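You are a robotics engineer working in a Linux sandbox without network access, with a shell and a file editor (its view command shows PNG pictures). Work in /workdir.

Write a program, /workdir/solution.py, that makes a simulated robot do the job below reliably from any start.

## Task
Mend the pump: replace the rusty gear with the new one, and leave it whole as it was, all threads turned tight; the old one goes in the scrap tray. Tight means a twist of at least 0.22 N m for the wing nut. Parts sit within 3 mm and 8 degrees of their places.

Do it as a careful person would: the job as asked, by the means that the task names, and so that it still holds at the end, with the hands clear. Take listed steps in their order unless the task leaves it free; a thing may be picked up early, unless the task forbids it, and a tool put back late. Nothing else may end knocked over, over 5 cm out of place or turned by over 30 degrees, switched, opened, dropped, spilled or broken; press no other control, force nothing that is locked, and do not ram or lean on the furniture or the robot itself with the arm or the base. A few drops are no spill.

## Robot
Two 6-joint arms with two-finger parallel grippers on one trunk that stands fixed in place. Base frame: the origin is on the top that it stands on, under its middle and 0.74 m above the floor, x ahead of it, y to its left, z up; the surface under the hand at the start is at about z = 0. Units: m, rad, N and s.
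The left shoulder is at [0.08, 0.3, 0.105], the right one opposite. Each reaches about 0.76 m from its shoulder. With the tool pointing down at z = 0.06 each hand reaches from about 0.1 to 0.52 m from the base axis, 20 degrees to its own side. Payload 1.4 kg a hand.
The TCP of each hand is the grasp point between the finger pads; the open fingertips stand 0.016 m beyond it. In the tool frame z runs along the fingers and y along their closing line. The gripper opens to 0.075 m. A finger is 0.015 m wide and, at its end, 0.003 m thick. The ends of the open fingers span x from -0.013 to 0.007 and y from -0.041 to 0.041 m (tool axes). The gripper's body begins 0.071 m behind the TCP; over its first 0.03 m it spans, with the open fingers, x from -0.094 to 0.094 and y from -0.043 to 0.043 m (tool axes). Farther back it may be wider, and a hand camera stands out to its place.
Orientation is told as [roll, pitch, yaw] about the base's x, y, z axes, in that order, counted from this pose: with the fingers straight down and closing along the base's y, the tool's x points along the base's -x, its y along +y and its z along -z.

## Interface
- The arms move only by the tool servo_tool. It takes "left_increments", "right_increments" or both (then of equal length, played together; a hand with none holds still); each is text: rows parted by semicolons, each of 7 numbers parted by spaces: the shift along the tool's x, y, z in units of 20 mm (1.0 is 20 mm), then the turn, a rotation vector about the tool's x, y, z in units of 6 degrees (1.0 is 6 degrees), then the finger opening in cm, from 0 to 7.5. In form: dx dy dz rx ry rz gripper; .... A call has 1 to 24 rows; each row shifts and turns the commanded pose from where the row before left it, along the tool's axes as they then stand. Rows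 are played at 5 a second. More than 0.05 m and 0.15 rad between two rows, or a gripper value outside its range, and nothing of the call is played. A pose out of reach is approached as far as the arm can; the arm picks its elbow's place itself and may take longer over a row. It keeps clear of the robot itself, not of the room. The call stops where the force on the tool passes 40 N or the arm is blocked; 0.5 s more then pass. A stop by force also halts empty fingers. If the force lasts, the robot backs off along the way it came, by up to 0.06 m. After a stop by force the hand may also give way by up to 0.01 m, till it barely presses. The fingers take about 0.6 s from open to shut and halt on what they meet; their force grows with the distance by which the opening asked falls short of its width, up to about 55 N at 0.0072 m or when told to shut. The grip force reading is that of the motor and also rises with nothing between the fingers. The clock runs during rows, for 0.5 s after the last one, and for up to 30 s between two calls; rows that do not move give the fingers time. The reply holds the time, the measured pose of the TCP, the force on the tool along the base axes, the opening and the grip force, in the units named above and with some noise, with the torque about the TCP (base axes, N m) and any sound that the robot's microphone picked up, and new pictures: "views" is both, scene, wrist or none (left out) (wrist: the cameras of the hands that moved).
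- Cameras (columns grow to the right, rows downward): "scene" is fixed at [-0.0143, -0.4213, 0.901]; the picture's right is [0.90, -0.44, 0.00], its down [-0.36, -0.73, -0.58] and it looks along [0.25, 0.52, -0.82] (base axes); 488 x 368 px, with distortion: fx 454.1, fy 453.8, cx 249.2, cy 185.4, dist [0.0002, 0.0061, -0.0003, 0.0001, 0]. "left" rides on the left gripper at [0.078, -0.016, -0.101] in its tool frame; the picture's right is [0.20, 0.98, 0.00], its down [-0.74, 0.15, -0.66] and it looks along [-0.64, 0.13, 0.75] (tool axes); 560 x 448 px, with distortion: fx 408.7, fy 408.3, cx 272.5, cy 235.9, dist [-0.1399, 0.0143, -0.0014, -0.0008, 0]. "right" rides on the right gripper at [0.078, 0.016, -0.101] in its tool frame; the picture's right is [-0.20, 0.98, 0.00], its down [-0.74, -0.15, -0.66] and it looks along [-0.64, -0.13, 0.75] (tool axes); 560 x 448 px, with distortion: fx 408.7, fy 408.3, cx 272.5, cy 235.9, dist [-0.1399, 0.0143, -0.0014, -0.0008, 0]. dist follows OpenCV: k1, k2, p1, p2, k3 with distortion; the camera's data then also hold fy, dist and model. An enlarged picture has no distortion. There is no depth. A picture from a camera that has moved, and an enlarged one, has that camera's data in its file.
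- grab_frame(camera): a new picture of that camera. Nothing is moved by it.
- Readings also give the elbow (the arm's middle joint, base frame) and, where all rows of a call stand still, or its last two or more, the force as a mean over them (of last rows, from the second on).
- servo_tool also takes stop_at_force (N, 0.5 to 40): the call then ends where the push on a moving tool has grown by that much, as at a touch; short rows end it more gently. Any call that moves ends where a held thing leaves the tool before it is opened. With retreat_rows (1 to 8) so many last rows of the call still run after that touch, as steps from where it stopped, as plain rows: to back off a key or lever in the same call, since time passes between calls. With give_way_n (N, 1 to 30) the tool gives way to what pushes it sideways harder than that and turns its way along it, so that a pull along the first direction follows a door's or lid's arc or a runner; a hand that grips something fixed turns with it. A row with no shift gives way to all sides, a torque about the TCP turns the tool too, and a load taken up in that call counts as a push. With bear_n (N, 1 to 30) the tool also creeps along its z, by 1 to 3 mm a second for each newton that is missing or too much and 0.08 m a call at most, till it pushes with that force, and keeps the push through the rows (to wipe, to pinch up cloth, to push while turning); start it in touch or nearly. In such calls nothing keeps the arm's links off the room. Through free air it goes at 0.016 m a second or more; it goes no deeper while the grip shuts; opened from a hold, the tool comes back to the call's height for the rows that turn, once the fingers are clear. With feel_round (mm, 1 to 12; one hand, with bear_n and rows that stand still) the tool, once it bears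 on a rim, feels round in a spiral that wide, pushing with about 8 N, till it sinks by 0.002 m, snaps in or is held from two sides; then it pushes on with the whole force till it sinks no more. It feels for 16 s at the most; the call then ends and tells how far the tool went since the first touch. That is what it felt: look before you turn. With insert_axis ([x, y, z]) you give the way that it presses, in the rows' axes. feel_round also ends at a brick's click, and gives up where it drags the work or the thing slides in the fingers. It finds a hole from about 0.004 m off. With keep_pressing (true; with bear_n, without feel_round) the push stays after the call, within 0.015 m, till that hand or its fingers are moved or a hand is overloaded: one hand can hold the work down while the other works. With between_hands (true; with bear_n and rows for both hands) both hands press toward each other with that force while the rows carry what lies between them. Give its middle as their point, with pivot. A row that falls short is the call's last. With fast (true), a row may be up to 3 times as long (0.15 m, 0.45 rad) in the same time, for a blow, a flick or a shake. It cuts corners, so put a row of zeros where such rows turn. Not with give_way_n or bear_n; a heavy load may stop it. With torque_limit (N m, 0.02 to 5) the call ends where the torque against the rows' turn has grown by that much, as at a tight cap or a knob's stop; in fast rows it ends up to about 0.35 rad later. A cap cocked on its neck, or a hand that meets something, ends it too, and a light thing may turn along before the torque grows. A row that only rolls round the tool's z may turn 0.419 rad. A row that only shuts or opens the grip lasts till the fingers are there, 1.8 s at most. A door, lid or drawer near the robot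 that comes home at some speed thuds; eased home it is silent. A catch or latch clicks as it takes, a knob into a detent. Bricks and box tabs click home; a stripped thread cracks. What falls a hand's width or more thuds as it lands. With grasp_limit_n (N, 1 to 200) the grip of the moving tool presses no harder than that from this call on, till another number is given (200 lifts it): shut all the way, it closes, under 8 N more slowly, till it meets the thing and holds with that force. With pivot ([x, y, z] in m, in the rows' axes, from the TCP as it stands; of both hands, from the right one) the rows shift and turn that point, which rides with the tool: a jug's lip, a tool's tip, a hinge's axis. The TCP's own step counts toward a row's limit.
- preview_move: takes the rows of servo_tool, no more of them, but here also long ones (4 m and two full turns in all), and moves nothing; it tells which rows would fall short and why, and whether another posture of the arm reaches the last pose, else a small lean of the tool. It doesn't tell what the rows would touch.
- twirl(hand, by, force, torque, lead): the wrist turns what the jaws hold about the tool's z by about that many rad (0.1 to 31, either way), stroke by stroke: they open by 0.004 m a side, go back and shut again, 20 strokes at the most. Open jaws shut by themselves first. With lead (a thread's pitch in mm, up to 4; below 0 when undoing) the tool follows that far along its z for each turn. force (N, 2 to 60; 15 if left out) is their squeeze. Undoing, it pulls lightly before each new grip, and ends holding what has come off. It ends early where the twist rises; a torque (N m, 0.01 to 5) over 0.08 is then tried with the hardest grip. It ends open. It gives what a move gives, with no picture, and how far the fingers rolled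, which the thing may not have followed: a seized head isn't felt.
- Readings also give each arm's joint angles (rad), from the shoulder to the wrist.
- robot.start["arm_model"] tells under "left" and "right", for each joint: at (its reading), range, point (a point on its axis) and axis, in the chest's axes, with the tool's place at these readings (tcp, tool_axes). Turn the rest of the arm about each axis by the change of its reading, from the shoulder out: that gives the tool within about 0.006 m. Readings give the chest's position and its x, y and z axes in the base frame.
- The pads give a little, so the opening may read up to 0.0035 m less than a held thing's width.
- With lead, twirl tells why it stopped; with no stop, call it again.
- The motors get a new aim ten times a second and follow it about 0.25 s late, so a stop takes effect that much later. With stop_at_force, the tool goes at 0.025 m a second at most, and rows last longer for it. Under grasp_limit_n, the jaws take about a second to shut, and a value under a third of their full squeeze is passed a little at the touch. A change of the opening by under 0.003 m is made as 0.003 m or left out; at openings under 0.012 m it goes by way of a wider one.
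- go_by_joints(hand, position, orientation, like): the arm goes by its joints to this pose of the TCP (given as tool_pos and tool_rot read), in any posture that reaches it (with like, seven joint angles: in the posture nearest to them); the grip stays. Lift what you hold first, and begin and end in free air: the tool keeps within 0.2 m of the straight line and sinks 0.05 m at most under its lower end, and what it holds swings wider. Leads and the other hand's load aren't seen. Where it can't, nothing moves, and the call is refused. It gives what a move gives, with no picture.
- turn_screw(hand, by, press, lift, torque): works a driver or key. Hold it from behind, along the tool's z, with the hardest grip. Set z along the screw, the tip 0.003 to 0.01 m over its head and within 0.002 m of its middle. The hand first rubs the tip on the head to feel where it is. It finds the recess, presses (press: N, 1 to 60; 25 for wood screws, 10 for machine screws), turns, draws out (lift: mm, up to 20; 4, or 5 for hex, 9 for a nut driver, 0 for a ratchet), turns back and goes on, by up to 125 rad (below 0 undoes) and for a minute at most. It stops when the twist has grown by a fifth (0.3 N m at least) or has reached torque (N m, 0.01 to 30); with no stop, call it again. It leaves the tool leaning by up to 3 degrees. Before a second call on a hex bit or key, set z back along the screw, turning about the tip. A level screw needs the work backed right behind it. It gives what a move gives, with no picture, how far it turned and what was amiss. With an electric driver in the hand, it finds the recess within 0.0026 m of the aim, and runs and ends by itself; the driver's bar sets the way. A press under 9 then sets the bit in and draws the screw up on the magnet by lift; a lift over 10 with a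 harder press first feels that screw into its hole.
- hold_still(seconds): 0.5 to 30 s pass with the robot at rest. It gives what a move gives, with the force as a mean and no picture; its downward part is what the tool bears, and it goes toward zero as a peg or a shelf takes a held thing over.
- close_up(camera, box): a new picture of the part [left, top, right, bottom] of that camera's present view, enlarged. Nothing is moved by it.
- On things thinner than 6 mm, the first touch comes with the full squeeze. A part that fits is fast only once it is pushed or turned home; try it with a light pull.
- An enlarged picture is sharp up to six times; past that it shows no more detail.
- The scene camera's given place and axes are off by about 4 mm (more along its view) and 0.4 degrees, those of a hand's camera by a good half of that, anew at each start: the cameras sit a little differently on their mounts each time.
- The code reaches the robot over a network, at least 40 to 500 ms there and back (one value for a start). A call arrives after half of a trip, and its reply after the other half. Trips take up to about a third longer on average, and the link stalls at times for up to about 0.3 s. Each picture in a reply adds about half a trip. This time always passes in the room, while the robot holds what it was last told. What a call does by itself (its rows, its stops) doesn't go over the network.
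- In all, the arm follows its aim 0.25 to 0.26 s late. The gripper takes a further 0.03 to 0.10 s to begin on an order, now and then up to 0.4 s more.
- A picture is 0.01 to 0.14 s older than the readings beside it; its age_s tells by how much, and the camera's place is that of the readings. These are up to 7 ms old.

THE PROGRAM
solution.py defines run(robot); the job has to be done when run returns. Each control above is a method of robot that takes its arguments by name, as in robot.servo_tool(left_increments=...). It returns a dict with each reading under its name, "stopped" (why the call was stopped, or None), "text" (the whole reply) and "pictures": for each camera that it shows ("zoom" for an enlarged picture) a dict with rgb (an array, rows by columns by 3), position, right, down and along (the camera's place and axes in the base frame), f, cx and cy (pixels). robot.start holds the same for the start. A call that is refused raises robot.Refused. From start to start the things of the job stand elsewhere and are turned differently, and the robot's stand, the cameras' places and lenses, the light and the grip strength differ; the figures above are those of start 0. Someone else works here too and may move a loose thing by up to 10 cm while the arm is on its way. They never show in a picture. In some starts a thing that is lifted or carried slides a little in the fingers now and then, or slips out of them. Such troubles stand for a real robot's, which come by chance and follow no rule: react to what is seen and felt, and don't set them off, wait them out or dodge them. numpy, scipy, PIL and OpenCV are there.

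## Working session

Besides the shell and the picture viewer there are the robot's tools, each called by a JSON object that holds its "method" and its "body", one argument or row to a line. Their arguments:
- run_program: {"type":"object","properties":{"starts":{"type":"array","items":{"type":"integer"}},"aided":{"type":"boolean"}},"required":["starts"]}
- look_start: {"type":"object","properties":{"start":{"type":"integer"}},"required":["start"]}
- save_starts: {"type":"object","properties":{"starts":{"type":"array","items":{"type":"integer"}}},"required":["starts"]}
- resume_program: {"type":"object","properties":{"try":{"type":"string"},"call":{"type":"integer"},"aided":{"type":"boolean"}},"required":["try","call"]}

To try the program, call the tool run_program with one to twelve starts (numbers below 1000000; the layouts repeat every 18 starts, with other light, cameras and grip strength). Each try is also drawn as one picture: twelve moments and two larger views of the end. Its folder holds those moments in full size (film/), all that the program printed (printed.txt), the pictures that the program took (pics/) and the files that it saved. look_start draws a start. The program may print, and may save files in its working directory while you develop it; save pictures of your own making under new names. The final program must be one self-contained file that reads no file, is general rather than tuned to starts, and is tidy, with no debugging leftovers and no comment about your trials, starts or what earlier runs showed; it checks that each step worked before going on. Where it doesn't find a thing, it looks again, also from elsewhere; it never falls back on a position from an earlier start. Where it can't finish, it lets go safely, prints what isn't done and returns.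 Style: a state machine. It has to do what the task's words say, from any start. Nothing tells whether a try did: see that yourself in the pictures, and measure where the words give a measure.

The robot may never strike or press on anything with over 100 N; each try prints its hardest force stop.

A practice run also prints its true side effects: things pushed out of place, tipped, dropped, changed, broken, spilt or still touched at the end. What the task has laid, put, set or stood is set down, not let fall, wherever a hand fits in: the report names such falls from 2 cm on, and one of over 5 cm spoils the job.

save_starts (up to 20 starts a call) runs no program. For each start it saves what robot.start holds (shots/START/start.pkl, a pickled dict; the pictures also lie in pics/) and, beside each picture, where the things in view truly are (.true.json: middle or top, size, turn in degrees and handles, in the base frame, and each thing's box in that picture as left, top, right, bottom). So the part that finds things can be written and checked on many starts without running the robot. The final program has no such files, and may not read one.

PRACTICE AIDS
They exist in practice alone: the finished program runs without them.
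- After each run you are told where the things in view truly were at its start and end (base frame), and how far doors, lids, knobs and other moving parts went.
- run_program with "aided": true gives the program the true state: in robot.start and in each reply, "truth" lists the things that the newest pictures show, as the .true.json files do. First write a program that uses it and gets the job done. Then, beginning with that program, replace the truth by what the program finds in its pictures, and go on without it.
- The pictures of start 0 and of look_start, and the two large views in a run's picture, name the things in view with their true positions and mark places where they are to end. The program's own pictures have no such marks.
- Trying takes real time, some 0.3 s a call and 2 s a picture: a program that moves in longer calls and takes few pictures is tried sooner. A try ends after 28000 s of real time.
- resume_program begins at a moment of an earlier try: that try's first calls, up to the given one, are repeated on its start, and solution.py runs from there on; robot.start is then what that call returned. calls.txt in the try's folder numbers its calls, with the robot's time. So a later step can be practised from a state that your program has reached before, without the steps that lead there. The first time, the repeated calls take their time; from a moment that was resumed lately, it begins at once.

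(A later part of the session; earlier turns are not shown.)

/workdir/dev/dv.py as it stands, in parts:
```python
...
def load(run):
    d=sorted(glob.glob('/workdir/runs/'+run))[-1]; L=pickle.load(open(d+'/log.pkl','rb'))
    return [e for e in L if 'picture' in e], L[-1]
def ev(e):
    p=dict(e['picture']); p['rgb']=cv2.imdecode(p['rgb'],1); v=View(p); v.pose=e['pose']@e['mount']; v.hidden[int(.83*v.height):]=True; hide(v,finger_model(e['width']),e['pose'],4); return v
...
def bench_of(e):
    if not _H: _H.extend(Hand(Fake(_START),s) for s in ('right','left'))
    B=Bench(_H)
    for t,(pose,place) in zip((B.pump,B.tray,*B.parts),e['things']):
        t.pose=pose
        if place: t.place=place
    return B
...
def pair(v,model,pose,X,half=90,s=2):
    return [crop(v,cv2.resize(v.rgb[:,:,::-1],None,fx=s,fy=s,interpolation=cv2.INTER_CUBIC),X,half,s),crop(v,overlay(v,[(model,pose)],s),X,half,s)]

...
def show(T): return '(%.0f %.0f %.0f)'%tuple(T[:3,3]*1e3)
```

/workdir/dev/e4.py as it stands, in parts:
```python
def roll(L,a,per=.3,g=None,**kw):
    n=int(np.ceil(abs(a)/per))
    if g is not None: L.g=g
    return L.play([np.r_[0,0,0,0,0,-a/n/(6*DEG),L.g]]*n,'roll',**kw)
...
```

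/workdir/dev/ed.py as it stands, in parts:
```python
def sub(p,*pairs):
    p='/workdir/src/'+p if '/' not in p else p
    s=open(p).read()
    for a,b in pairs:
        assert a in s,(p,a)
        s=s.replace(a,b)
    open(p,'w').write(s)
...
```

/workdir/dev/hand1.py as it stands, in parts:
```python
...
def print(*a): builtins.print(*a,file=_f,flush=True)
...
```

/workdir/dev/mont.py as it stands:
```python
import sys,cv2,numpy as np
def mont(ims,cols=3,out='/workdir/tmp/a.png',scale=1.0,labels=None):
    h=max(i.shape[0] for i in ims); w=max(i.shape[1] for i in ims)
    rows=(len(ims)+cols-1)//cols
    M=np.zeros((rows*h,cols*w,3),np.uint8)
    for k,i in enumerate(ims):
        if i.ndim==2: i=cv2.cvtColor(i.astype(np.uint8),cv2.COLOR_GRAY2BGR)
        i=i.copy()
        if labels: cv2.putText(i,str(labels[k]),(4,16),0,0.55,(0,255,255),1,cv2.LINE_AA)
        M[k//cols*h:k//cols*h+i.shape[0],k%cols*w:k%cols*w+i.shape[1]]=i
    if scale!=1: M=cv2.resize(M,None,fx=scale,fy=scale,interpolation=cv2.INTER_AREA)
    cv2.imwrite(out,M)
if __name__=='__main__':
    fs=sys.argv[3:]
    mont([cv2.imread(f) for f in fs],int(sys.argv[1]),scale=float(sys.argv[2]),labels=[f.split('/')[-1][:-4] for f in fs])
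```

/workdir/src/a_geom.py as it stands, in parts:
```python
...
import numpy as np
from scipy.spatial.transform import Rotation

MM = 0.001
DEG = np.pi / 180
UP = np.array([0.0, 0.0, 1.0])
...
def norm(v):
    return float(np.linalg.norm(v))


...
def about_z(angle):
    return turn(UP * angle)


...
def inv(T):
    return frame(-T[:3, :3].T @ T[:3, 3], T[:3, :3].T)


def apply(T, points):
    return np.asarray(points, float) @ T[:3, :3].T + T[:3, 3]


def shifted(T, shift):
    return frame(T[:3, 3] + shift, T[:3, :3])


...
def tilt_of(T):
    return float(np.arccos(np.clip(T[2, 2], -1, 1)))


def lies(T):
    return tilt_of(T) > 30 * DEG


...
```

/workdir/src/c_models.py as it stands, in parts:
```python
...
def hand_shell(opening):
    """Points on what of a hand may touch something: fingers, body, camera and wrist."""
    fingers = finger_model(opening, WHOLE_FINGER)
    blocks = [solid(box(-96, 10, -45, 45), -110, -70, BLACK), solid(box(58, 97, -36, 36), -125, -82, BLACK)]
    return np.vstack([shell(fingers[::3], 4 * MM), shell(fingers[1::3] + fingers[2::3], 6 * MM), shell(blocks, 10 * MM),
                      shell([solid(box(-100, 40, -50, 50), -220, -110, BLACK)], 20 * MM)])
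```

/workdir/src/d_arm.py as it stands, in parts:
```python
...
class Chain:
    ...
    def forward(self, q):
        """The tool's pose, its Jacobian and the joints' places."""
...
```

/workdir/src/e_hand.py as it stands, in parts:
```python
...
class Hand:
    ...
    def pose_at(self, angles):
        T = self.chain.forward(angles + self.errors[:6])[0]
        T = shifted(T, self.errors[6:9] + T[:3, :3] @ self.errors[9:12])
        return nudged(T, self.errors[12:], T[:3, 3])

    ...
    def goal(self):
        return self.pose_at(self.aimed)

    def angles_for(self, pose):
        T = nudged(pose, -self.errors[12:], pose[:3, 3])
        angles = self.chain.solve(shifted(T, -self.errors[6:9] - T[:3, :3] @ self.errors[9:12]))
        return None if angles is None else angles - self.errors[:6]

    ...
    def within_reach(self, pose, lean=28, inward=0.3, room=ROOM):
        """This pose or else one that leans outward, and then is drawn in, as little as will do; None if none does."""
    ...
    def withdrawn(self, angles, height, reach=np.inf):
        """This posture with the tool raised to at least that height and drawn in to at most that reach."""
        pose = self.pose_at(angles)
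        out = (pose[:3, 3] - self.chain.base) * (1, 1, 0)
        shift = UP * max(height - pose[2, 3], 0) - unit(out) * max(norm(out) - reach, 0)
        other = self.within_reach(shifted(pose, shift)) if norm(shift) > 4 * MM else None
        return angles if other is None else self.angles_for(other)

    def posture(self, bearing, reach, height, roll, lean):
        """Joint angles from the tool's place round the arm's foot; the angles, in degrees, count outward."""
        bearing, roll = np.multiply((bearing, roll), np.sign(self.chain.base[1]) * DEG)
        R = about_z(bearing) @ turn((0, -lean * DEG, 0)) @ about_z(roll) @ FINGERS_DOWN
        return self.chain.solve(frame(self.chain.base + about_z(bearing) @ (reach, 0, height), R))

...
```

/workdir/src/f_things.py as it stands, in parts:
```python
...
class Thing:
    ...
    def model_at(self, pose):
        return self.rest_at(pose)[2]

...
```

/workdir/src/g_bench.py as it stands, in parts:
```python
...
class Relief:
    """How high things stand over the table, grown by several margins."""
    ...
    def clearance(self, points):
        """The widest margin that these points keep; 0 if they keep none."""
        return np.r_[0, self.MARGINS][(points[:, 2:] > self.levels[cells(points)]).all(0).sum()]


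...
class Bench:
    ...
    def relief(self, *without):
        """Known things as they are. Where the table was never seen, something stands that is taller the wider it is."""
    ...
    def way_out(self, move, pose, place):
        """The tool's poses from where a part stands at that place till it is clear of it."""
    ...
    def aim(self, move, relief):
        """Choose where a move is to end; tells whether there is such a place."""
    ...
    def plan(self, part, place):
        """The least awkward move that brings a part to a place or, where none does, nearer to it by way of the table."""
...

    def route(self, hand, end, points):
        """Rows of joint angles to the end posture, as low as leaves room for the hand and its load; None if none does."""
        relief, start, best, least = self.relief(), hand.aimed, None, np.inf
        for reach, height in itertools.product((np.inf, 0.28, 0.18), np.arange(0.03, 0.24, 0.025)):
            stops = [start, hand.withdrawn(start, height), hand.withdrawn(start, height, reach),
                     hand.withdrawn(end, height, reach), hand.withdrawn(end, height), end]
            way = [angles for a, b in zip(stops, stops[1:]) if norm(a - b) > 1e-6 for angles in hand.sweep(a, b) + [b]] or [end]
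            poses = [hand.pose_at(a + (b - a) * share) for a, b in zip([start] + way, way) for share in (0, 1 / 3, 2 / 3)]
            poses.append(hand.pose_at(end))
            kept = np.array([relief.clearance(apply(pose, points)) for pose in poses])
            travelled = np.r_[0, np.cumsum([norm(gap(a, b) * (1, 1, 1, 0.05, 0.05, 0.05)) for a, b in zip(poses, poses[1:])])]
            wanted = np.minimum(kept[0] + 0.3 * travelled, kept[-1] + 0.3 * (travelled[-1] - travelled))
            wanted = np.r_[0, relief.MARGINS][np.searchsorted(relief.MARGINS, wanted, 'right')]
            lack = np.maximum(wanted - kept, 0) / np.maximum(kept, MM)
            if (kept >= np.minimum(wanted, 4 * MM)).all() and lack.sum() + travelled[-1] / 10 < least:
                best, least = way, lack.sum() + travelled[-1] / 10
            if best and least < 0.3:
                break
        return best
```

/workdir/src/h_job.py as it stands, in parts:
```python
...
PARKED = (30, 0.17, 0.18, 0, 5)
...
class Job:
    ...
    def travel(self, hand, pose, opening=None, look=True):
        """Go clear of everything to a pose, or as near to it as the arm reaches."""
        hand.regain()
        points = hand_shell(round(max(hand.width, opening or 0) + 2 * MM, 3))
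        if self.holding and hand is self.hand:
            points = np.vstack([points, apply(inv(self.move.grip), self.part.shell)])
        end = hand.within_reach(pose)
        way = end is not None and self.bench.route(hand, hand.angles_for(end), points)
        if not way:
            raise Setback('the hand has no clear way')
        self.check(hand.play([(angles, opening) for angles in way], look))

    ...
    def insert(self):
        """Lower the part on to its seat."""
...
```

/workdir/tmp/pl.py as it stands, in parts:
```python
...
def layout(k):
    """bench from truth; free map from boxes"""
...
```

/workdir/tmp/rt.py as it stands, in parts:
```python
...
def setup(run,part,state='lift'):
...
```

```bash
cd /workdir && cat dev/dv.py dev/lg.py dev/ed.py; cat tmp/rt.py tmp/pl.py tmp/pl2.py; ls runs runs/015*54 | head -60
```

```text
import pickle, sys, json, glob, time
for _f in sorted(glob.glob('/workdir/src/[a-y]_*.py')): exec(compile(open(_f).read(),_f,'exec'))
sys.path.insert(0,'/workdir/dev')
from mont import mont
np.set_printoptions(precision=4, suppress=True, linewidth=170)
def overlay(view,bodies,s=1,box=None,cols=((0,255,0),(255,0,255),(0,255,255),(255,255,0)),clip=True):
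    im=cv2.resize(view.rgb[:,:,::-1],None,fx=s,fy=s,interpolation=cv2.INTER_CUBIC)
    for k,(m,p) in enumerate(bodies):
        o=Outline(view,m,p,bodies[:k]+bodies[k+1:],most=3000,clip=clip)
        for u in o.at(p): cv2.circle(im,tuple(np.round(((u+.5)*s-.5)*16).astype(int)),10,cols[k%len(cols)],-1,cv2.LINE_AA,4)
    if box is not None: im=im[max(0,int(box[1]*s)):int(box[3]*s),max(0,int(box[0]*s)):int(box[2]*s)]
    return im
from scipy.spatial import cKDTree
def calibrate(items,d,free,iters=5,reach=(6,4,3,2.5,2.5),dprior=3.0,verbose=True):
    """items: dicts view, build(d)->model, pose, doubt, pivot, group (shared correction in the model's outer frame), others"""
    d=dict(d); n=len(free)
    for it in items: it.setdefault('prior',it['pose'].copy())
    for k in range(iters):
        rc=reach[min(k,len(reach)-1)]
        groups={}
        for i,it in enumerate(items): groups.setdefault(it.get('group',i),len(groups))
        N=n+6*len(groups); A=np.zeros((N,N)); b=np.zeros(N); tot=[]; done=set()
        for i,it in enumerate(items):
            v,pose=it['view'],it['pose']; ot=it.get('others',())
            o=Outline(v,it['build'](d),pose,ot,most=5000)
            if len(o)<8: continue
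            off,w=o.matches(pose,rc); here=o.at(pose); c=apply(pose,it['pivot'])
            J=np.zeros((len(o),N)); g=n+6*groups[it.get('group',i)]
            for j,st in enumerate(np.eye(6)*1e-5): J[:,g+j]=((o.at(nudged(pose,st,c))-here)*o.normals).sum(1)/1e-5
            key=np.c_[here,o.normals[:,0]**2*8,o.normals[:,0]*o.normals[:,1]*16,o.owner*50,o.points*1500]
            for j,f in enumerate(free):
                e=dict(d); e[f]+=.15; o2=Outline(v,it['build'](e),pose,ot,most=5000); h2=o2.at(pose)
                dist,ix=cKDTree(np.c_[h2,o2.normals[:,0]**2*8,o2.normals[:,0]*o2.normals[:,1]*16,o2.owner*50,o2.points*1500]).query(key)
                nn=unit(o.normals+o2.normals[ix]*np.sign((o.normals*o2.normals[ix]).sum(1))[:,None])
                x=((h2[ix]-here)*nn).sum(1)/.15; J[:,j]=np.where((dist<6)&(np.abs(x)<8),x,0)
            w=w/(1+(off/(.35*rc))**2)**2/4
            A+=J.T@(J*w[:,None]); b+=J.T@(w*off); tot.append((o.scores([pose],.8)[0],np.sqrt((w*off**2).sum()/w.sum())))
            if g not in done:
                done.add(g); S=np.diag(1/np.array(it['doubt'])**2); A[g:g+6,g:g+6]+=S
                b[g:g+6]+=S@np.r_[apply(it['prior'],it['pivot'])-c,gap(pose,it['prior'])[3:]]
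        A[:n,:n]+=np.eye(n)/dprior**2; A+=np.eye(N)*1e-9
        x=np.linalg.solve(A,b)
        for j,f in enumerate(free): d[f]+=np.clip(x[j],-3,3)
        for i,it in enumerate(items):
            g=n+6*groups[it.get('group',i)]; it['pose']=nudged(it['pose'],x[g:g+6],apply(it['pose'],it['pivot']))
        if verbose: print(k,np.mean(tot,0))
    sd=np.sqrt(np.diag(np.linalg.inv(A))[:n])
    print({f:'%.2f+-%.2f'%(d[f],s) for f,s in zip(free,sd)})
    return d
def readT(r,h): return frame(r[h+'_tool_pos'],Rotation.from_euler('xyz',r[h+'_tool_rot']).as_matrix()@FINGERS_DOWN)
class Fake:
    def __init__(s,start): s.start=start
_START=pickle.load(open('/workdir/shots/1/start.pkl','rb'))
def load(run):
    d=sorted(glob.glob('/workdir/runs/'+run))[-1]; L=pickle.load(open(d+'/log.pkl','rb'))
    return [e for e in L if 'picture' in e], L[-1]
def ev(e):
    p=dict(e['picture']); p['rgb']=cv2.imdecode(p['rgb'],1); v=View(p); v.pose=e['pose']@e['mount']; v.hidden[int(.83*v.height):]=True; hide(v,finger_model(e['width']),e['pose'],4); return v
_H=[]
def bench_of(e):
    if not _H: _H.extend(Hand(Fake(_START),s) for s in ('right','left'))
    B=Bench(_H)
    for t,(pose,place) in zip((B.pump,B.tray,*B.parts),e['things']):
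        t.pose=pose
        if place: t.place=place
    return B
def crop(v,im,X,half,s):
    u=v.project(np.array(X)); x,y=int(np.clip(u[0],half,v.width-half)),int(np.clip(u[1],half,v.height-half))
    return im[int((y-half)*s):int((y+half)*s),int((x-half)*s):int((x+half)*s)]
def pair(v,model,pose,X,half=90,s=2):
    return [crop(v,cv2.resize(v.rgb[:,:,::-1],None,fx=s,fy=s,interpolation=cv2.INTER_CUBIC),X,half,s),crop(v,overlay(v,[(model,pose)],s),X,half,s)]

import builtins,gzip
def job_of(run,call=None):
    d=sorted(glob.glob('/workdir/runs/'+run))[-1]; fs=sorted(glob.glob(d+'/job*.gz'),key=lambda f:int(f.split('job')[-1].split('.')[0]))
    builtins.CLASSES=globals(); return pickle.load(gzip.open(fs[0] if call is None else d+'/job%d.pkl.gz'%call))
def show(T): return '(%.0f %.0f %.0f)'%tuple(T[:3,3]*1e3)
import sys,re,glob
# lg.py RUN [start-regex] [nlines] [v] : compact log; without v, plain moves are dropped
d=sorted(glob.glob('/workdir/runs/'+sys.argv[1]))[-1]
L=open(d+'/log.txt').read().split('\n')
pat=sys.argv[2] if len(sys.argv)>2 else '.'; n=int(sys.argv[3]) if len(sys.argv)>3 else 60; v=len(sys.argv)>4
i=next((i for i,l in enumerate(L) if re.search(pat,l)),len(L)); out=[]
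for l in L[i:]:
    l=re.sub(r'(-?\d+)\.0\b',r'\1',l); l=re.sub(r"[{}':]|False|True ",'',l); l=re.sub(' +',' ',l).replace('TRUE-est','E').replace('-0 ','0 ').replace('-0]','0]').rstrip()
    if l.startswith(' #'):
        if v: out.append(l)
        elif not re.search(r'w[\d.]+/\d+( fast( True)?| stop [\d.]+( @\d+ force)?| torq [\d.]+)*$',l): out.append(l)
    elif l.startswith(' ') and out: out[-1]+=' |'+l[1:]
    else: out.append(l)
print('\n'.join(x[:330] for x in out[:n]))

def sub(p,*pairs):
    p='/workdir/src/'+p if '/' not in p else p
    s=open(p).read()
    for a,b in pairs:
        assert a in s,(p,a)
        s=s.replace(a,b)
    open(p,'w').write(s)
def cut(p,a,b,new):
    p='/workdir/src/'+p if '/' not in p else p
    s=open(p).read(); i=s.index(a); j=s.index(b,i); open(p,'w').write(s[:i]+new+s[j:])
exec(open('/workdir/dev/dv.py').read())
def setup(run,part,state='lift'):
    L,last=load(run); e=[e for e in L if e['part']==part and e['state']==state][0]
    B=bench_of(e); B.free=np.unpackbits(last['free'])[:GRID.shape[0]*GRID.shape[1]].reshape(GRID.shape[:2])>0
    h=B.hands[e['side']=='left']; h.errors[:]=0; h.aim=h.read=e['pose']; h.angles=h.chain.solve(e['pose']); h.width=e['width']
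    t=last['first']['pump leaflet']; B.leaflet.pose=flat(*t['centre'][:2],0,t['yaw']*DEG)
    p=B.parts[part]; p.pose=e['fits'][-1][1]
    m=Move(p,h,p.holds[0],shifted(inv(p.pose)@e['pose'],UP*.004)); m.place='tray' if part==0 else 'pump'; rel=B.relief(p); print('aim',B.aim(m,rel))
    pts=np.vstack([hand_shell(.013),apply(inv(m.grip),p.shell)]); over=B.way_out(m,m.goal,m.place)[-1]
    return B,h,m,pts,over
if __name__=='__main__':
  ims=[]
  for run,part in (('015_start54',1),('015_start67',0),('015_start67',1)):
    B,h,m,pts,over=setup(run,part); end=h.angles_for(h.within_reach(over)); rel=B.relief()
    print(run,h.side,show(h.pose),show(over),B.route(h,end,pts) is not None)
    for reach,height in itertools.product((np.inf,.28,.18),(.13,.18,.23)):
        start=h.aimed
        stops = [start, h.withdrawn(start, height), h.withdrawn(start, height, reach),h.withdrawn(end, height, reach), h.withdrawn(end, height), end]
        print(reach,height,[show(h.pose_at(s)) for s in stops[1:-1]],' '.join(''.join('012345'[np.searchsorted(rel.MARGINS,rel.clearance(apply(h.pose_at(q),pts)),'right')] for q in np.linspace(a,b,8)) for a,b in zip(stops,stops[1:])))
    im=cv2.applyColorMap(np.clip(rel.levels[...,0]*1200,0,255).astype(np.uint8),cv2.COLORMAP_JET)
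    for T in (h.pose,over): im[cells(apply(T,pts))]=255
    ims.append(im[::-1,::-1])
  mont(ims,3)
exec(open('/workdir/dev/dv.py').read())
class Fake:
    def __init__(s,start): s.start=start
def show(T): return '(%.0f %.0f %.0f)'%tuple(T[:3,3]*1e3)
def layout(k):
    """bench from truth; free map from boxes"""
    S=pickle.load(open(f'shots/{k}/start.pkl','rb')); tt={}
    for f in glob.glob(f'shots/{k}/pics/*.true.json'):
        for t in json.load(open(f))['things']: tt[t['name']]=t
    hands=[Hand(Fake(S),s) for s in ('right','left')]; B=Bench(hands)
    for h in hands: h.errors[:]=0
    c=tt['pump cover']; B.pump.pose=flat(*c['centre'][:2],0,c['yaw']*DEG)
    for p in B.parts: p.pose=B.seat(p)
    G={0:(.066,-.141),1:(.252,.019),2:(.305,-.041),3:(.186,.187),4:(.161,.139),5:(.172,.055),6:(.435,.035),7:(.163,.101),8:(.22,.186),9:(.348,.054),10:(.175,.214),11:(.202,-.006),12:(.37,-.225),13:(.429,.023),14:(.297,-.082),15:(.093,.064),16:(.105,.079),17:(.385,-.01)}[k]
    B.new.pose=flat(*G,0,.3)
    if k==2:
        r=B.new.rests[1][0]; B.new.pose=flat(*G,0,GY)@shifted(r,-apply(r,B.new.middle)*(1,1,0))
    t=tt['scrap tray']; B.tray.pose=flat(*t['centre'][:2],0,t['yaw']*DEG)
    t=tt['pump leaflet']; B.leaflet.pose=flat(*t['centre'][:2],0,t['yaw']*DEG)
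    others=[([solid(box(-t['size'][0]*500,t['size'][0]*500,-t['size'][1]*500,t['size'][1]*500),0,10,BLACK)],flat(*t['centre'][:2],0,t['yaw']*DEG)) for n,t in tt.items() if n in('pump leaflet','gear block','wiper roll')]
    others+=[([solid(box(-35,35,-100,100),0,10,BLACK)],flat(.06,y,0)) for y in (-.3,.3)]
    B.free=(B.heights(others)==0)&(GRID[...,0]>-.06)&(abs(GRID[...,1])<.6)
    return B,tt
GY=-21*DEG
if __name__=='__main__':
  for k in [int(a) for a in sys.argv[1:]] or range(18):
    B,tt=layout(k); out=[]; t0=time.time()
    for part,place in [(p,'table') for p in B.stack[::-1]]+[(B.old,'tray'),(B.new,'pump')]+[(p,'pump') for p in B.stack]:
        for n in range(4):
            m=B.plan(part,place)
            if m is None: out.append('!!!%s NONE'%part.name); break
            T=part.pose@m.grip; T2=m.goal@m.grip; ch=m.hand.chain
            out.append('%s%s:%s l%.0f h%.0f>%.0f%s'%(part.name.split()[0][:3],'' if m.place==place else '*',m.hand.side[0].upper(),np.arctan2(m.grip[0,2]*m.grip[1,1]-m.grip[1,2]*m.grip[0,1],-m.grip[2,2])/DEG,wrap(heading(T)-ch.bearing(T[:3,3]))/DEG,wrap(heading(T2)-ch.bearing(T2[:3,3]))/DEG,show(m.goal) if m.place=='table' else ''))
            part.pose,part.place=m.goal,m.place
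            if m.place==place: break
    print(k,'%.0fs'%(time.time()-t0),' | '.join(o for o in out if len(sys.argv)>1 or '*' in o or '!' in o or o[:3] in('rus','new')),flush=True)
exec(open('/workdir/tmp/pl.py').read().split("if __name__")[0])
def lean_of(m): return np.arctan2(m.grip[0,2]*m.grip[1,1]-m.grip[1,2]*m.grip[0,1],-m.grip[2,2])/DEG
for xs,zs in ((-102,-66),):
    @functools.lru_cache(maxsize=None)
    def hand_shell(opening):
        fingers = finger_model(opening)
        return np.vstack([shell(fingers[::3], 4 * MM), shell(fingers[1::3] + fingers[2::3], 8 * MM),
                      shell([solid(box(xs, 94, -64, 64), -105, zs, BLACK)], 10 * MM),
                      shell([solid(box(55, 105, -45, 45), -130, -85, BLACK), solid(box(-100, 20, -50, 50), -220, -105, BLACK)], 20 * MM)])
    B,tt=layout(2); part=B.new; print(xs,zs)
    for n in range(3):
        rel=B.relief(part)
        print('  picks',[(m.hand.side[0],round(m.hold.height*1e3),round(lean_of(m)),round(c,1)) for c,m in B.picks(part,rel)])
        m=B.plan(part,'pump'); print(' ',m.hand.side,m.place,round(m.hold.height*1e3),round(lean_of(m)),show(m.goal),round(tilt_of(m.goal)/DEG),round(m.cost,1))
        part.pose,part.place=m.goal,m.place
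        if not lies(part.pose): break
runs:
002_start1
003_start13
004_start1
005_start1
005_start19
006_start1
007_start1
008_start1
009_start1
010_start36
010_start38
010_start39
010_start41
010_start42
010_start44
010_start45
010_start48
010_start49
010_start50
010_start51
010_start53
011_start43
012_start43
013_start43
014_start1
014_start13
014_start2
014_start6
015_start54
015_start55
015_start56
015_start58
015_start60
015_start66
015_start67
015_start71

runs/015_start54:
calls.txt
film
film.png
log.pkl
log.txt
pics
printed.txt
solution.py
```

```bash
cd /workdir && cp -r src src_bak2 && cat > tmp/e1.py <<'EOF'
exec(open('/workdir/dev/ed.py').read())
s=open('/workdir/src/g_bench.py').read()
i=s.index('    def route(self, hand, end, points):')
s=s[:i].rstrip()+'''


class Route:
    """The search for a short way that leaves room for a hand; points lie on the hand and on what it holds."""
    DEAREST, GIRTH = 25.0, 0.12

    def __init__(self, hand, relief, points):
        self.hand, self.relief, self.points = hand, relief, points

    def kept(self, angles):
        return max(self.relief.clearance(apply(self.hand.pose_at(angles), self.points)), 0.5 * MM)

    def stops(self, angles, other):
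        """Postures by which to leave or reach this one: above it, beside it, and drawn back with either roll."""
        hand, pose = self.hand, self.hand.pose_at(angles)
        shifts = [UP * z for z in (15, 35, 60, 100)]
        shifts += [about_z(yaw * DEG) @ (45, 0, z) for yaw in range(0, 360, 45) for z in (0, 35)]
        poses = [hand.within_reach(shifted(pose, shift * MM), inward=0) for shift in shifts]
        drawn = [hand.withdrawn(angles, height, reach) for height in (0.12, 0.17, 0.22) for reach in (np.inf, 0.27, 0.17)]
        drawn += [np.r_[posture[:5], other[5]] for posture in drawn]
        return [hand.angles_for(pose) for pose in poses if pose is not None] + drawn

    def leg(self, start, end):
        """The cost of going evenly between two postures, and rows for it: the less room, the dearer and slower."""
        share, cost, rows = 0.0, 0.0, []
        while share < 1 and cost < self.DEAREST:
            angles = start + (end - start) * share
            speed, spin = np.linalg.norm((self.hand.chain.forward(angles)[1] @ (end - start)).reshape(2, 3), axis=1) + 1e-9
            kept, length = self.kept(angles), speed + self.GIRTH * spin
            step = min(max(1.2 * kept, 3 * MM) / length, 0.12 / spin, 1.000001 - share)
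            share, cost = share + step, cost + step * length * (Relief.MARGINS[-1] / kept) ** 2
            rows.append(start + (end - start) * min(share, 1))
        return cost + 0.02, rows + [end]

    def rows(self, end):
        """Joint angles for the rows that lead to this posture; None if there is no way."""
        stops = [self.hand.aimed, end]
        for stop in self.stops(*stops) + self.stops(*stops[::-1]):
            if self.kept(stop) > 3 * MM and min(norm(stop - other) for other in stops) > 0.02:
                stops.append(stop)
        poses = np.array([self.hand.pose_at(stop) for stop in stops])
        cramp = np.array([2 * Relief.MARGINS[-1] ** 2 / self.kept(stop) for stop in stops]) - 0.03
        lengths = cdist(poses[:, :3, 3], poses[:, :3, 3]) + self.GIRTH * cdist(stops, stops, 'chebyshev')
        costs, legs = 1.3 * lengths + cramp + cramp[:, None], {}
        while True:
            totals, before = dijkstra(costs, indices=0, return_predecessors=True)
            if totals[1] >= self.DEAREST:
                return None
            way = [(before[1], 1)]
            while way[0][0] != 0:
                way.insert(0, (before[way[0][0]], way[0][0]))
            if all(leg in legs for leg in way):
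                return [angles for leg in way for angles in legs[leg]]
            for a, b in set(way) - set(legs):
                costs[a, b], legs[a, b] = self.leg(stops[a], stops[b])
'''
open('/workdir/src/g_bench.py','w').write(s)
sub('a_geom.py',('from scipy.spatial.transform','from scipy.sparse.csgraph import dijkstra\nfrom scipy.spatial.distance import cdist\nfrom scipy.spatial.transform'))
sub('h_job.py',('self.bench.route(hand, hand.angles_for(end), points)','Route(hand, self.bench.relief(), points).rows(hand.angles_for(end))'))
EOF
python3 tmp/e1.py
cat > tmp/rt2.py <<'EOF'
exec(open('/workdir/tmp/rt.py').read().split("if __name__")[0])
N=[0]; _leg=Route.leg
def leg(s,a,b): N[0]+=1; return _leg(s,a,b)
Route.leg=leg
def tell(R,way):
    ks=''.join('012345'[np.searchsorted(Relief.MARGINS,R.kept(q),'right')] for q in way)
    vias=[show(R.hand.pose_at(a))+'%.0f'%(a[5]/DEG) for a,b in zip(way,way[1:]) if norm(a-b)<1e-9]
    return ks+' '+' '.join(vias)
if __name__=='__main__':
  for run,part in (('015_start54',1),('015_start67',0),('015_start67',1),('015_start58',0),('015_start58',1),('015_start66',0),('015_start66',1),('015_start71',1),('015_start71',3)):
    B,h,m,pts,over=setup(run,part); end=h.angles_for(h.within_reach(over)); rel=B.relief(); N[0]=0; t=time.time()
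    R=Route(h,rel,pts); way=R.rows(end)
    print(run,h.side,show(h.pose),show(over),N,'%.1fs'%(time.time()-t),way and tell(R,way))
EOF
python3 tmp/rt2.py
```

```text
aim True
015_start54 left (69 -149 82) (243 98 128) [33] 0.8s 44455444455555555555543222 (113 -149 117)66 (198 98 163)9 (243 98 128)2
aim True
015_start67 right (305 38 129) (241 -131 115) [124] 1.4s 12334455555555555 (286 -131 150)-6 (241 -131 115)0
aim True
015_start67 right (419 14 88) (304 36 131) [47] 0.6s 455455444334211 (304 -9 166)6 (304 36 131)9
aim True
015_start58 left (339 157 125) (397 -111 112) [59] 1.0s 233345555555555555544555 (384 157 160)-69 (398 -111 112)0
aim FalseTraceback (most recent call last):
  File "/workdir/tmp/rt2.py", line 11, in <module>
    B,h,m,pts,over=setup(run,part); end=h.angles_for(h.within_reach(over)); rel=B.relief(); N[0]=0; t=time.time()
                   ~~~~~^^^^^^^^^^
  File "<string>", line 9, in setup
  File "/workdir/src/g_bench.py", line 121, in way_out
    rise = {'pump': part.clear + 3 * MM - pose[2, 3], 'tray': 45 * MM, 'table': 25 * MM}[place]
                                          ~~~~^^^^^^
TypeError: 'NoneType' object is not subscriptable
```

```bash
cd /workdir && cat > tmp/pl3.py <<'EOF'
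exec(open('/workdir/tmp/pl.py').read().split("if __name__")[0])
N=[0]; _leg=Route.leg
def leg(s,a,b): N[0]+=1; return _leg(s,a,b)
Route.leg=leg
def put(h,q): h.angles=q; h.aim=h.read=h.chain.forward(q)[0]
def go(B,h,pose,pts,name,out,stats):
    e=h.within_reach(pose); R=Route(h,B.relief(),pts); N[0]=0; t=time.process_time(); k0=R.kept(h.aimed); end=h.angles_for(e); way=R.rows(end)
    if way is None: out.append('NOWAY '+name)
    else:
        ks=''.join('012345'[np.searchsorted(Relief.MARGINS,R.kept(q),'right')] for q in way); stats.append((time.process_time()-t,len(way)))
        if '0' in ks or '1' in ks[3:-4] or len(ks)>70: out.append(name+':'+ks)
    put(h,end)
for k in [int(a) for a in sys.argv[1:]] or range(18):
    B,tt=layout(k); out=[]; stats=[]; t0=time.time()
    for h in B.hands: put(h,h.posture(*PARKED))
    for part,place in [(B.new,'pump')]*(k==2)+[(p,'table') for p in B.stack[::-1]]+[(B.old,'tray'),(B.new,'pump')]+[(p,'pump') for p in B.stack]:
        for n in range(4):
            m=B.plan(part,place); nm=part.name[:5]+'>'+place[:2]
            if m is None: out.append('!!!%s NONE'%part.name); break
            h=m.hand; o=[x for x in B.hands if x is not h][0]
            if norm(o.aimed-o.posture(*PARKED))>.15: go(B,o,o.pose_at(o.posture(*PARKED)),hand_shell(.05),'park',out,stats)
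            for hh in [.03] if part.place=='pump' else [.085,.03]: go(B,h,shifted(part.pose@m.grip,UP*hh),hand_shell(round(m.hold.opening+.002,3)),nm+' app',out,stats)
            put(h,h.angles_for(h.within_reach(B.way_out(m,part.pose,part.place)[-1]))); was=lies(part.pose); part.place='hand'
            pts=np.vstack([hand_shell(round(m.hold.thickness+.001,3)),apply(inv(m.grip),part.shell)])
            if not B.aim(m,B.relief(part)): out.append('!!!AIM '+nm); break
            go(B,h,B.way_out(m,m.goal,m.place)[-1],pts,nm+' carry',out,stats)
            part.pose,part.place=m.goal,m.place
            put(h,h.angles_for(h.within_reach(shifted(m.goal@m.grip,UP*.03))))
            if m.place!=place: out.append(nm+'*')
            if m.place==place or (was and not lies(part.pose)): break
    print(k,'%.0fs'%(time.time()-t0),'route %.0fs max %.1f rows %d'%(np.sum(stats,0)[0],np.max(stats,0)[0],np.sum(stats,0)[1]),' | '.join(out),flush=True)
EOF
(timeout 570 python3 tmp/pl3.py 0 1 2 3 4 5 6 7 8 > tmp/o1.txt 2>&1 &  timeout 570 python3 tmp/pl3.py 9 10 11 12 13 14 15 16 17 > tmp/o2.txt 2>&1; wait); cat tmp/o1.txt tmp/o2.txt
```

```text
0 36s route 24s max 3.7 rows 837 
1 30s route 18s max 1.6 rows 677 
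2 43s route 28s max 3.1 rows 812 new g>pu* | new g>pu*
3 28s route 18s max 1.8 rows 674 
4 26s route 16s max 1.4 rows 618 
5 29s route 18s max 2.5 rows 712 
6 26s route 15s max 1.4 rows 645 
7 28s route 17s max 1.2 rows 684 
8 29s route 18s max 1.4 rows 684 
9 31s route 20s max 1.9 rows 696 
10 28s route 18s max 1.6 rows 611 
11 31s route 18s max 2.0 rows 703 
12 28s route 17s max 1.0 rows 818 
13 27s route 15s max 1.2 rows 712 
14 30s route 18s max 2.5 rows 679 
15 28s route 17s max 1.6 rows 696 
16 30s route 19s max 1.4 rows 708 
17 31s route 21s max 2.4 rows 694 
```

```bash
cd /workdir && python3 dev/lg.py 015_start56 'SURVEY' 60 | cut -c1-260; cat > tmp/v1.py <<'EOF'
exec(open('/workdir/dev/dv.py').read())
ims=[]
L,last=load('015_start56'); print(last['first']['new gear'] if 'new gear' in last['first'] else last['first'].keys())
for e in L:
    if e['part']==1 and e['fits']:
        v=ev(e); B=bench_of(e); p=e['fits'][-1][1]; print(e['call'],e['state'],show(p),tilt_of(p)/DEG)
        ims+=pair(v,B.new.model_at(p),p,apply(p,B.new.middle),80,2)
mont(ims[:24],6)
EOF
python3 tmp/v1.py
```

```text
SURVEY |seek pump [339.8 221.8 1.1] y-89.8 t0.1 1.8s |sight 0.61/700 [5.3 -1.4 -0.3 -1.5 -1.9 3.3] |sight 0.62/601 [-1.2 0.2 2.1 -0.5 -0.1 -0.2] |sight 0.58/700 [0.5 0.7 0.1 -0.2 -0.2 -0.3] |sight 0.60/329 [0 0.1 0.3 0.1 0.1 -0.1] |sight 0.59/612 [1.2 1.7 3.7 
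CHOOSE
APPROACH new gear table E[0.3 1.8 -0.3] dy1 tilt90/90 |spot new gear 0.41/305 [-4.2 -0.8 0.6 -0.1 -0.1 0.4] |spot new gear 0.34/310 [-0.1 0.6 0.2 -0.3 -0.1 0]
TAKE new gear table E[4.4 1.8 -0.3] dy1 tilt90/90 |spot new gear 0.29/309 [1.4 -0.8 2 0 0.2 0.2]
LIFT new gear table E[2 3.6 -1.8] dy0 tilt90/90 |inhand 0.06/210 0.14/252 [0 0 0 0 0 0] E[3.2 1.5 -1.6] dy0 tilt90/90
CARRY new gear table E[3.2 1.5 -1.6] dy0 tilt90/90
SET_DOWN new gear table E[2.6 1.5 -3] dy1 tilt91/90 |inhand 0.04/215 0.10/254 [0 0 0 0 0 0] E[2.6 1.5 -3] dy1 tilt91/90
RELEASE new gear table E[3.8 1.7 -2.6] dy0 tilt90/90 |spot new gear 0.24/305 [-0.6 2.5 0.7 -0.1 0 0.2]
WEIGH new gear table E[3.2 1.7 -2.4] dy1 tilt90/90 the new gear is not where it was
RECOVER new gear table E[3.2 1.7 -2.4] dy1 tilt90/90
CHOOSE new gear table E[3.2 1.7 -2.4] dy1 tilt90/90
SEARCH new gear table E[3.2 1.7 -2.4] dy1 tilt90/90 |sight 0.62/175 [-0.1 -0.4 -0.1 -0.1 -0.1 0] |seek new gear None 8.6s |sight 0.51/253 [2.4 -0.8 0.1 -0.2 -0.3 -0.2] |seek new gear [150.4 10.1 16.9] y-16.1 t90 1.6s
CHOOSE new gear table E[2.3 2.2 0.1] dy0 tilt90/90
APPROACH new gear table E[2.3 2.2 0.1] dy0 tilt90/90 |spot new gear 0.23/159 [-12.7 -15.7 -0.2 0 0 -8.4]
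WEIGH new gear table E[2.3 2.2 0.1] dy0 tilt90/90 the new gear is not where it was
RECOVER new gear table E[2.3 2.2 0.1] dy0 tilt90/90
CHOOSE new gear table E[2.3 2.2 0.1] dy0 tilt90/90
SEARCH new gear table E[2.3 2.2 0.1] dy0 tilt90/90 |sight 0.61/188 [-0.3 0.1 -0.1 0 0 0.1] |seek new gear None 8.4s |sight 0.51/257 [0.8 0 0 -0.1 -0.2 -0.1] |seek new gear [150.6 10 16.9] y-16 t90 1.7s
CHOOSE new gear table E[2.1 2.3 0.1] dy0 tilt90/90
APPROACH new gear table E[2.1 2.3 0.1] dy0 tilt90/90 |spot new gear 0.23/278 [0.9 0.6 0.4 0 0.1 -0.5]
WEIGH new gear table E[2.1 2.3 0.1] dy0 tilt90/90 the new gear is not where it was
RECOVER new gear table E[2.1 2.3 0.1] dy0 tilt90/90
CHOOSE new gear table E[2.1 2.3 0.1] dy0 tilt90/90
SEARCH new gear table E[2.1 2.3 0.1] dy0 tilt90/90 |sight 0.62/186 [-0.3 0 -0.2 0 0 0.1] |seek new gear None 8.9s |sight 0.53/268 [0.8 -0.1 -0.1 -0.1 -0.2 -0.2] |seek new gear [150.6 10.1 16.9] y-16 t90 6.0s
CHOOSE new gear table E[2.1 2.2 0.1] dy0 tilt90/90
APPROACH new gear table E[2.1 2.2 0.1] dy0 tilt90/90 |spot new gear 0.23/162 [-12.9 -16.6 -0.1 0 0 -8.1]
WEIGH new gear table E[2.1 2.2 0.1] dy0 tilt90/90 the new gear is not where it was
RECOVER new gear table E[2.1 2.2 0.1] dy0 tilt90/90
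CHOOSE new gear table E[2.1 2.2 0.1] dy0 tilt90/90
SEARCH new gear table E[2.1 2.2 0.1] dy0 tilt90/90 |sight 0.62/184 [-0.1 -0.1 0 0 0 0] |seek new gear None 8.5s |sight 0.53/267 [0.6 -0.3 -0.2 -0.1 -0.1 -0.2] |seek new gear [150.9 10.4 16.9] y-16.1 t90 5.4s
CHOOSE new gear table E[1.9 1.9 0.2] dy0 tilt90/90
APPROACH new gear table E[1.9 1.9 0.2] dy0 tilt90/90 |spot new gear 0.24/278 [0.3 -1 0.8 0 0.1 -0.4]
WEIGH new gear table E[1.9 1.9 0.2] dy0 tilt90/90 the new gear is not where it was
RECOVER new gear table E[1.9 1.9 0.2] dy0 tilt90/90
CHOOSE new gear table E[1.9 1.9 0.2] dy0 tilt90/90
SEARCH new gear table E[1.9 1.9 0.2] dy0 tilt90/90 |sight 0.62/183 [-0.3 0.1 0 0 0 0.1] |seek new gear None 8.6s |sight 0.52/257 [0.5 -0.2 -0.2 -0.1 -0.1 -0.2] |seek new gear [150.8 10.1 17] y-16 t90 1.4s
CHOOSE new gear table E[1.9 2.2 0] dy0 tilt90/90
APPROACH new gear table E[1.9 2.2 0] dy0 tilt90/90 |spot new gear 0.23/270 [1 0 0.3 0 0 -0.7]
WEIGH new gear table E[1.9 2.2 0] dy0 tilt90/90 the new gear is not where it was
RECOVER new gear table E[1.9 2.2 0] dy0 tilt90/90
CHOOSE new gear table E[1.9 2.2 0] dy0 tilt90/90
SEARCH new gear table E[1.9 2.2 0] dy0 tilt90/90 |sight 0.62/191 [-0.3 0.2 0 0 0 0.2] |seek new gear None 6.9s |sight 0.52/271 [0 0 -0.2 0 0 -0.1] |seek new gear [151 10.1 16.8] y-16.1 t90 1.7s
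CHOOSE new gear table E[1.7 2.2 0.2] dy0 tilt90/90
APPROACH new gear table E[1.7 2.2 0.2] dy0 tilt90/90 |spot new gear 0.20/276 [-0.3 2.7 0.7 0 0.1 0]
WEIGH new gear table E[1.7 2.2 0.2] dy0 tilt90/90 the new gear is not where it was
RECOVER new gear table E[1.7 2.2 0.2] dy0 tilt90/90
CHOOSE new gear table E[1.7 2.2 0.2] dy0 tilt90/90
SEARCH new gear table E[1.7 2.2 0.2] dy0 tilt90/90 |sight 0.61/168 [-0.1 -0.1 0 0 0 0] |seek new gear None 9.1s |sight 0.51/242 [0.3 0 -0.1 -0.1 -0.1 -0.1] |seek new gear [150.9 10.1 16.8] y-16.1 t90 1.5s
CHOOSE new gear table E[1.7 2.2 0.2] dy0 tilt90/90
APPROACH new gear table E[1.7 2.2 0.2] dy0 tilt90/90 |spot new gear 0.21/151 [-12.8 -15.3 -0.2 0 0 -8.7]
WEIGH new gear table E[1.7 2.2 0.2] dy0 tilt90/90 the new gear is not where it was
RECOVER new gear table E[1.7 2.2 0.2] dy0 tilt90/90
CHOOSE new gear table E[1.7 2.2 0.2] dy0 tilt90/90
FINISH new gear table E[1.7 2.2 0.2] dy0 tilt90/90
REPORT new gear table E[1.7 2.2 0.2] dy0 tilt90/90
cpu 109.357583266

{'name': 'new gear', 'centre': [0.305, -0.041, 0.017], 'size': [0.036, 0.034, 0.065], 'yaw': 69.0, 'tilt': 90, 'foot_top_z': [-0.005, 0.039]}
28 approach (271 -30 17) 89.85902427363236
29 approach (271 -30 17) 89.77603139598111
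33 take (272 -31 19) 90.18554079493171
37 lift (272 -29 44) 90.25114136323793
38 set_down (148 14 46) 90.2216065400262
44 release (149 13 18) 89.91777659279526
49 approach (138 -6 17) 90.0207907051268
54 approach (151 11 17) 90.00579928807785
59 approach (138 -7 17) 90.02628605340954
64 approach (151 9 18) 90.0068884954041
69 approach (152 10 17) 89.99914374442969
74 approach (151 13 18) 89.99649912026459
79 approach (138 -5 17) 90.01065596378899
```

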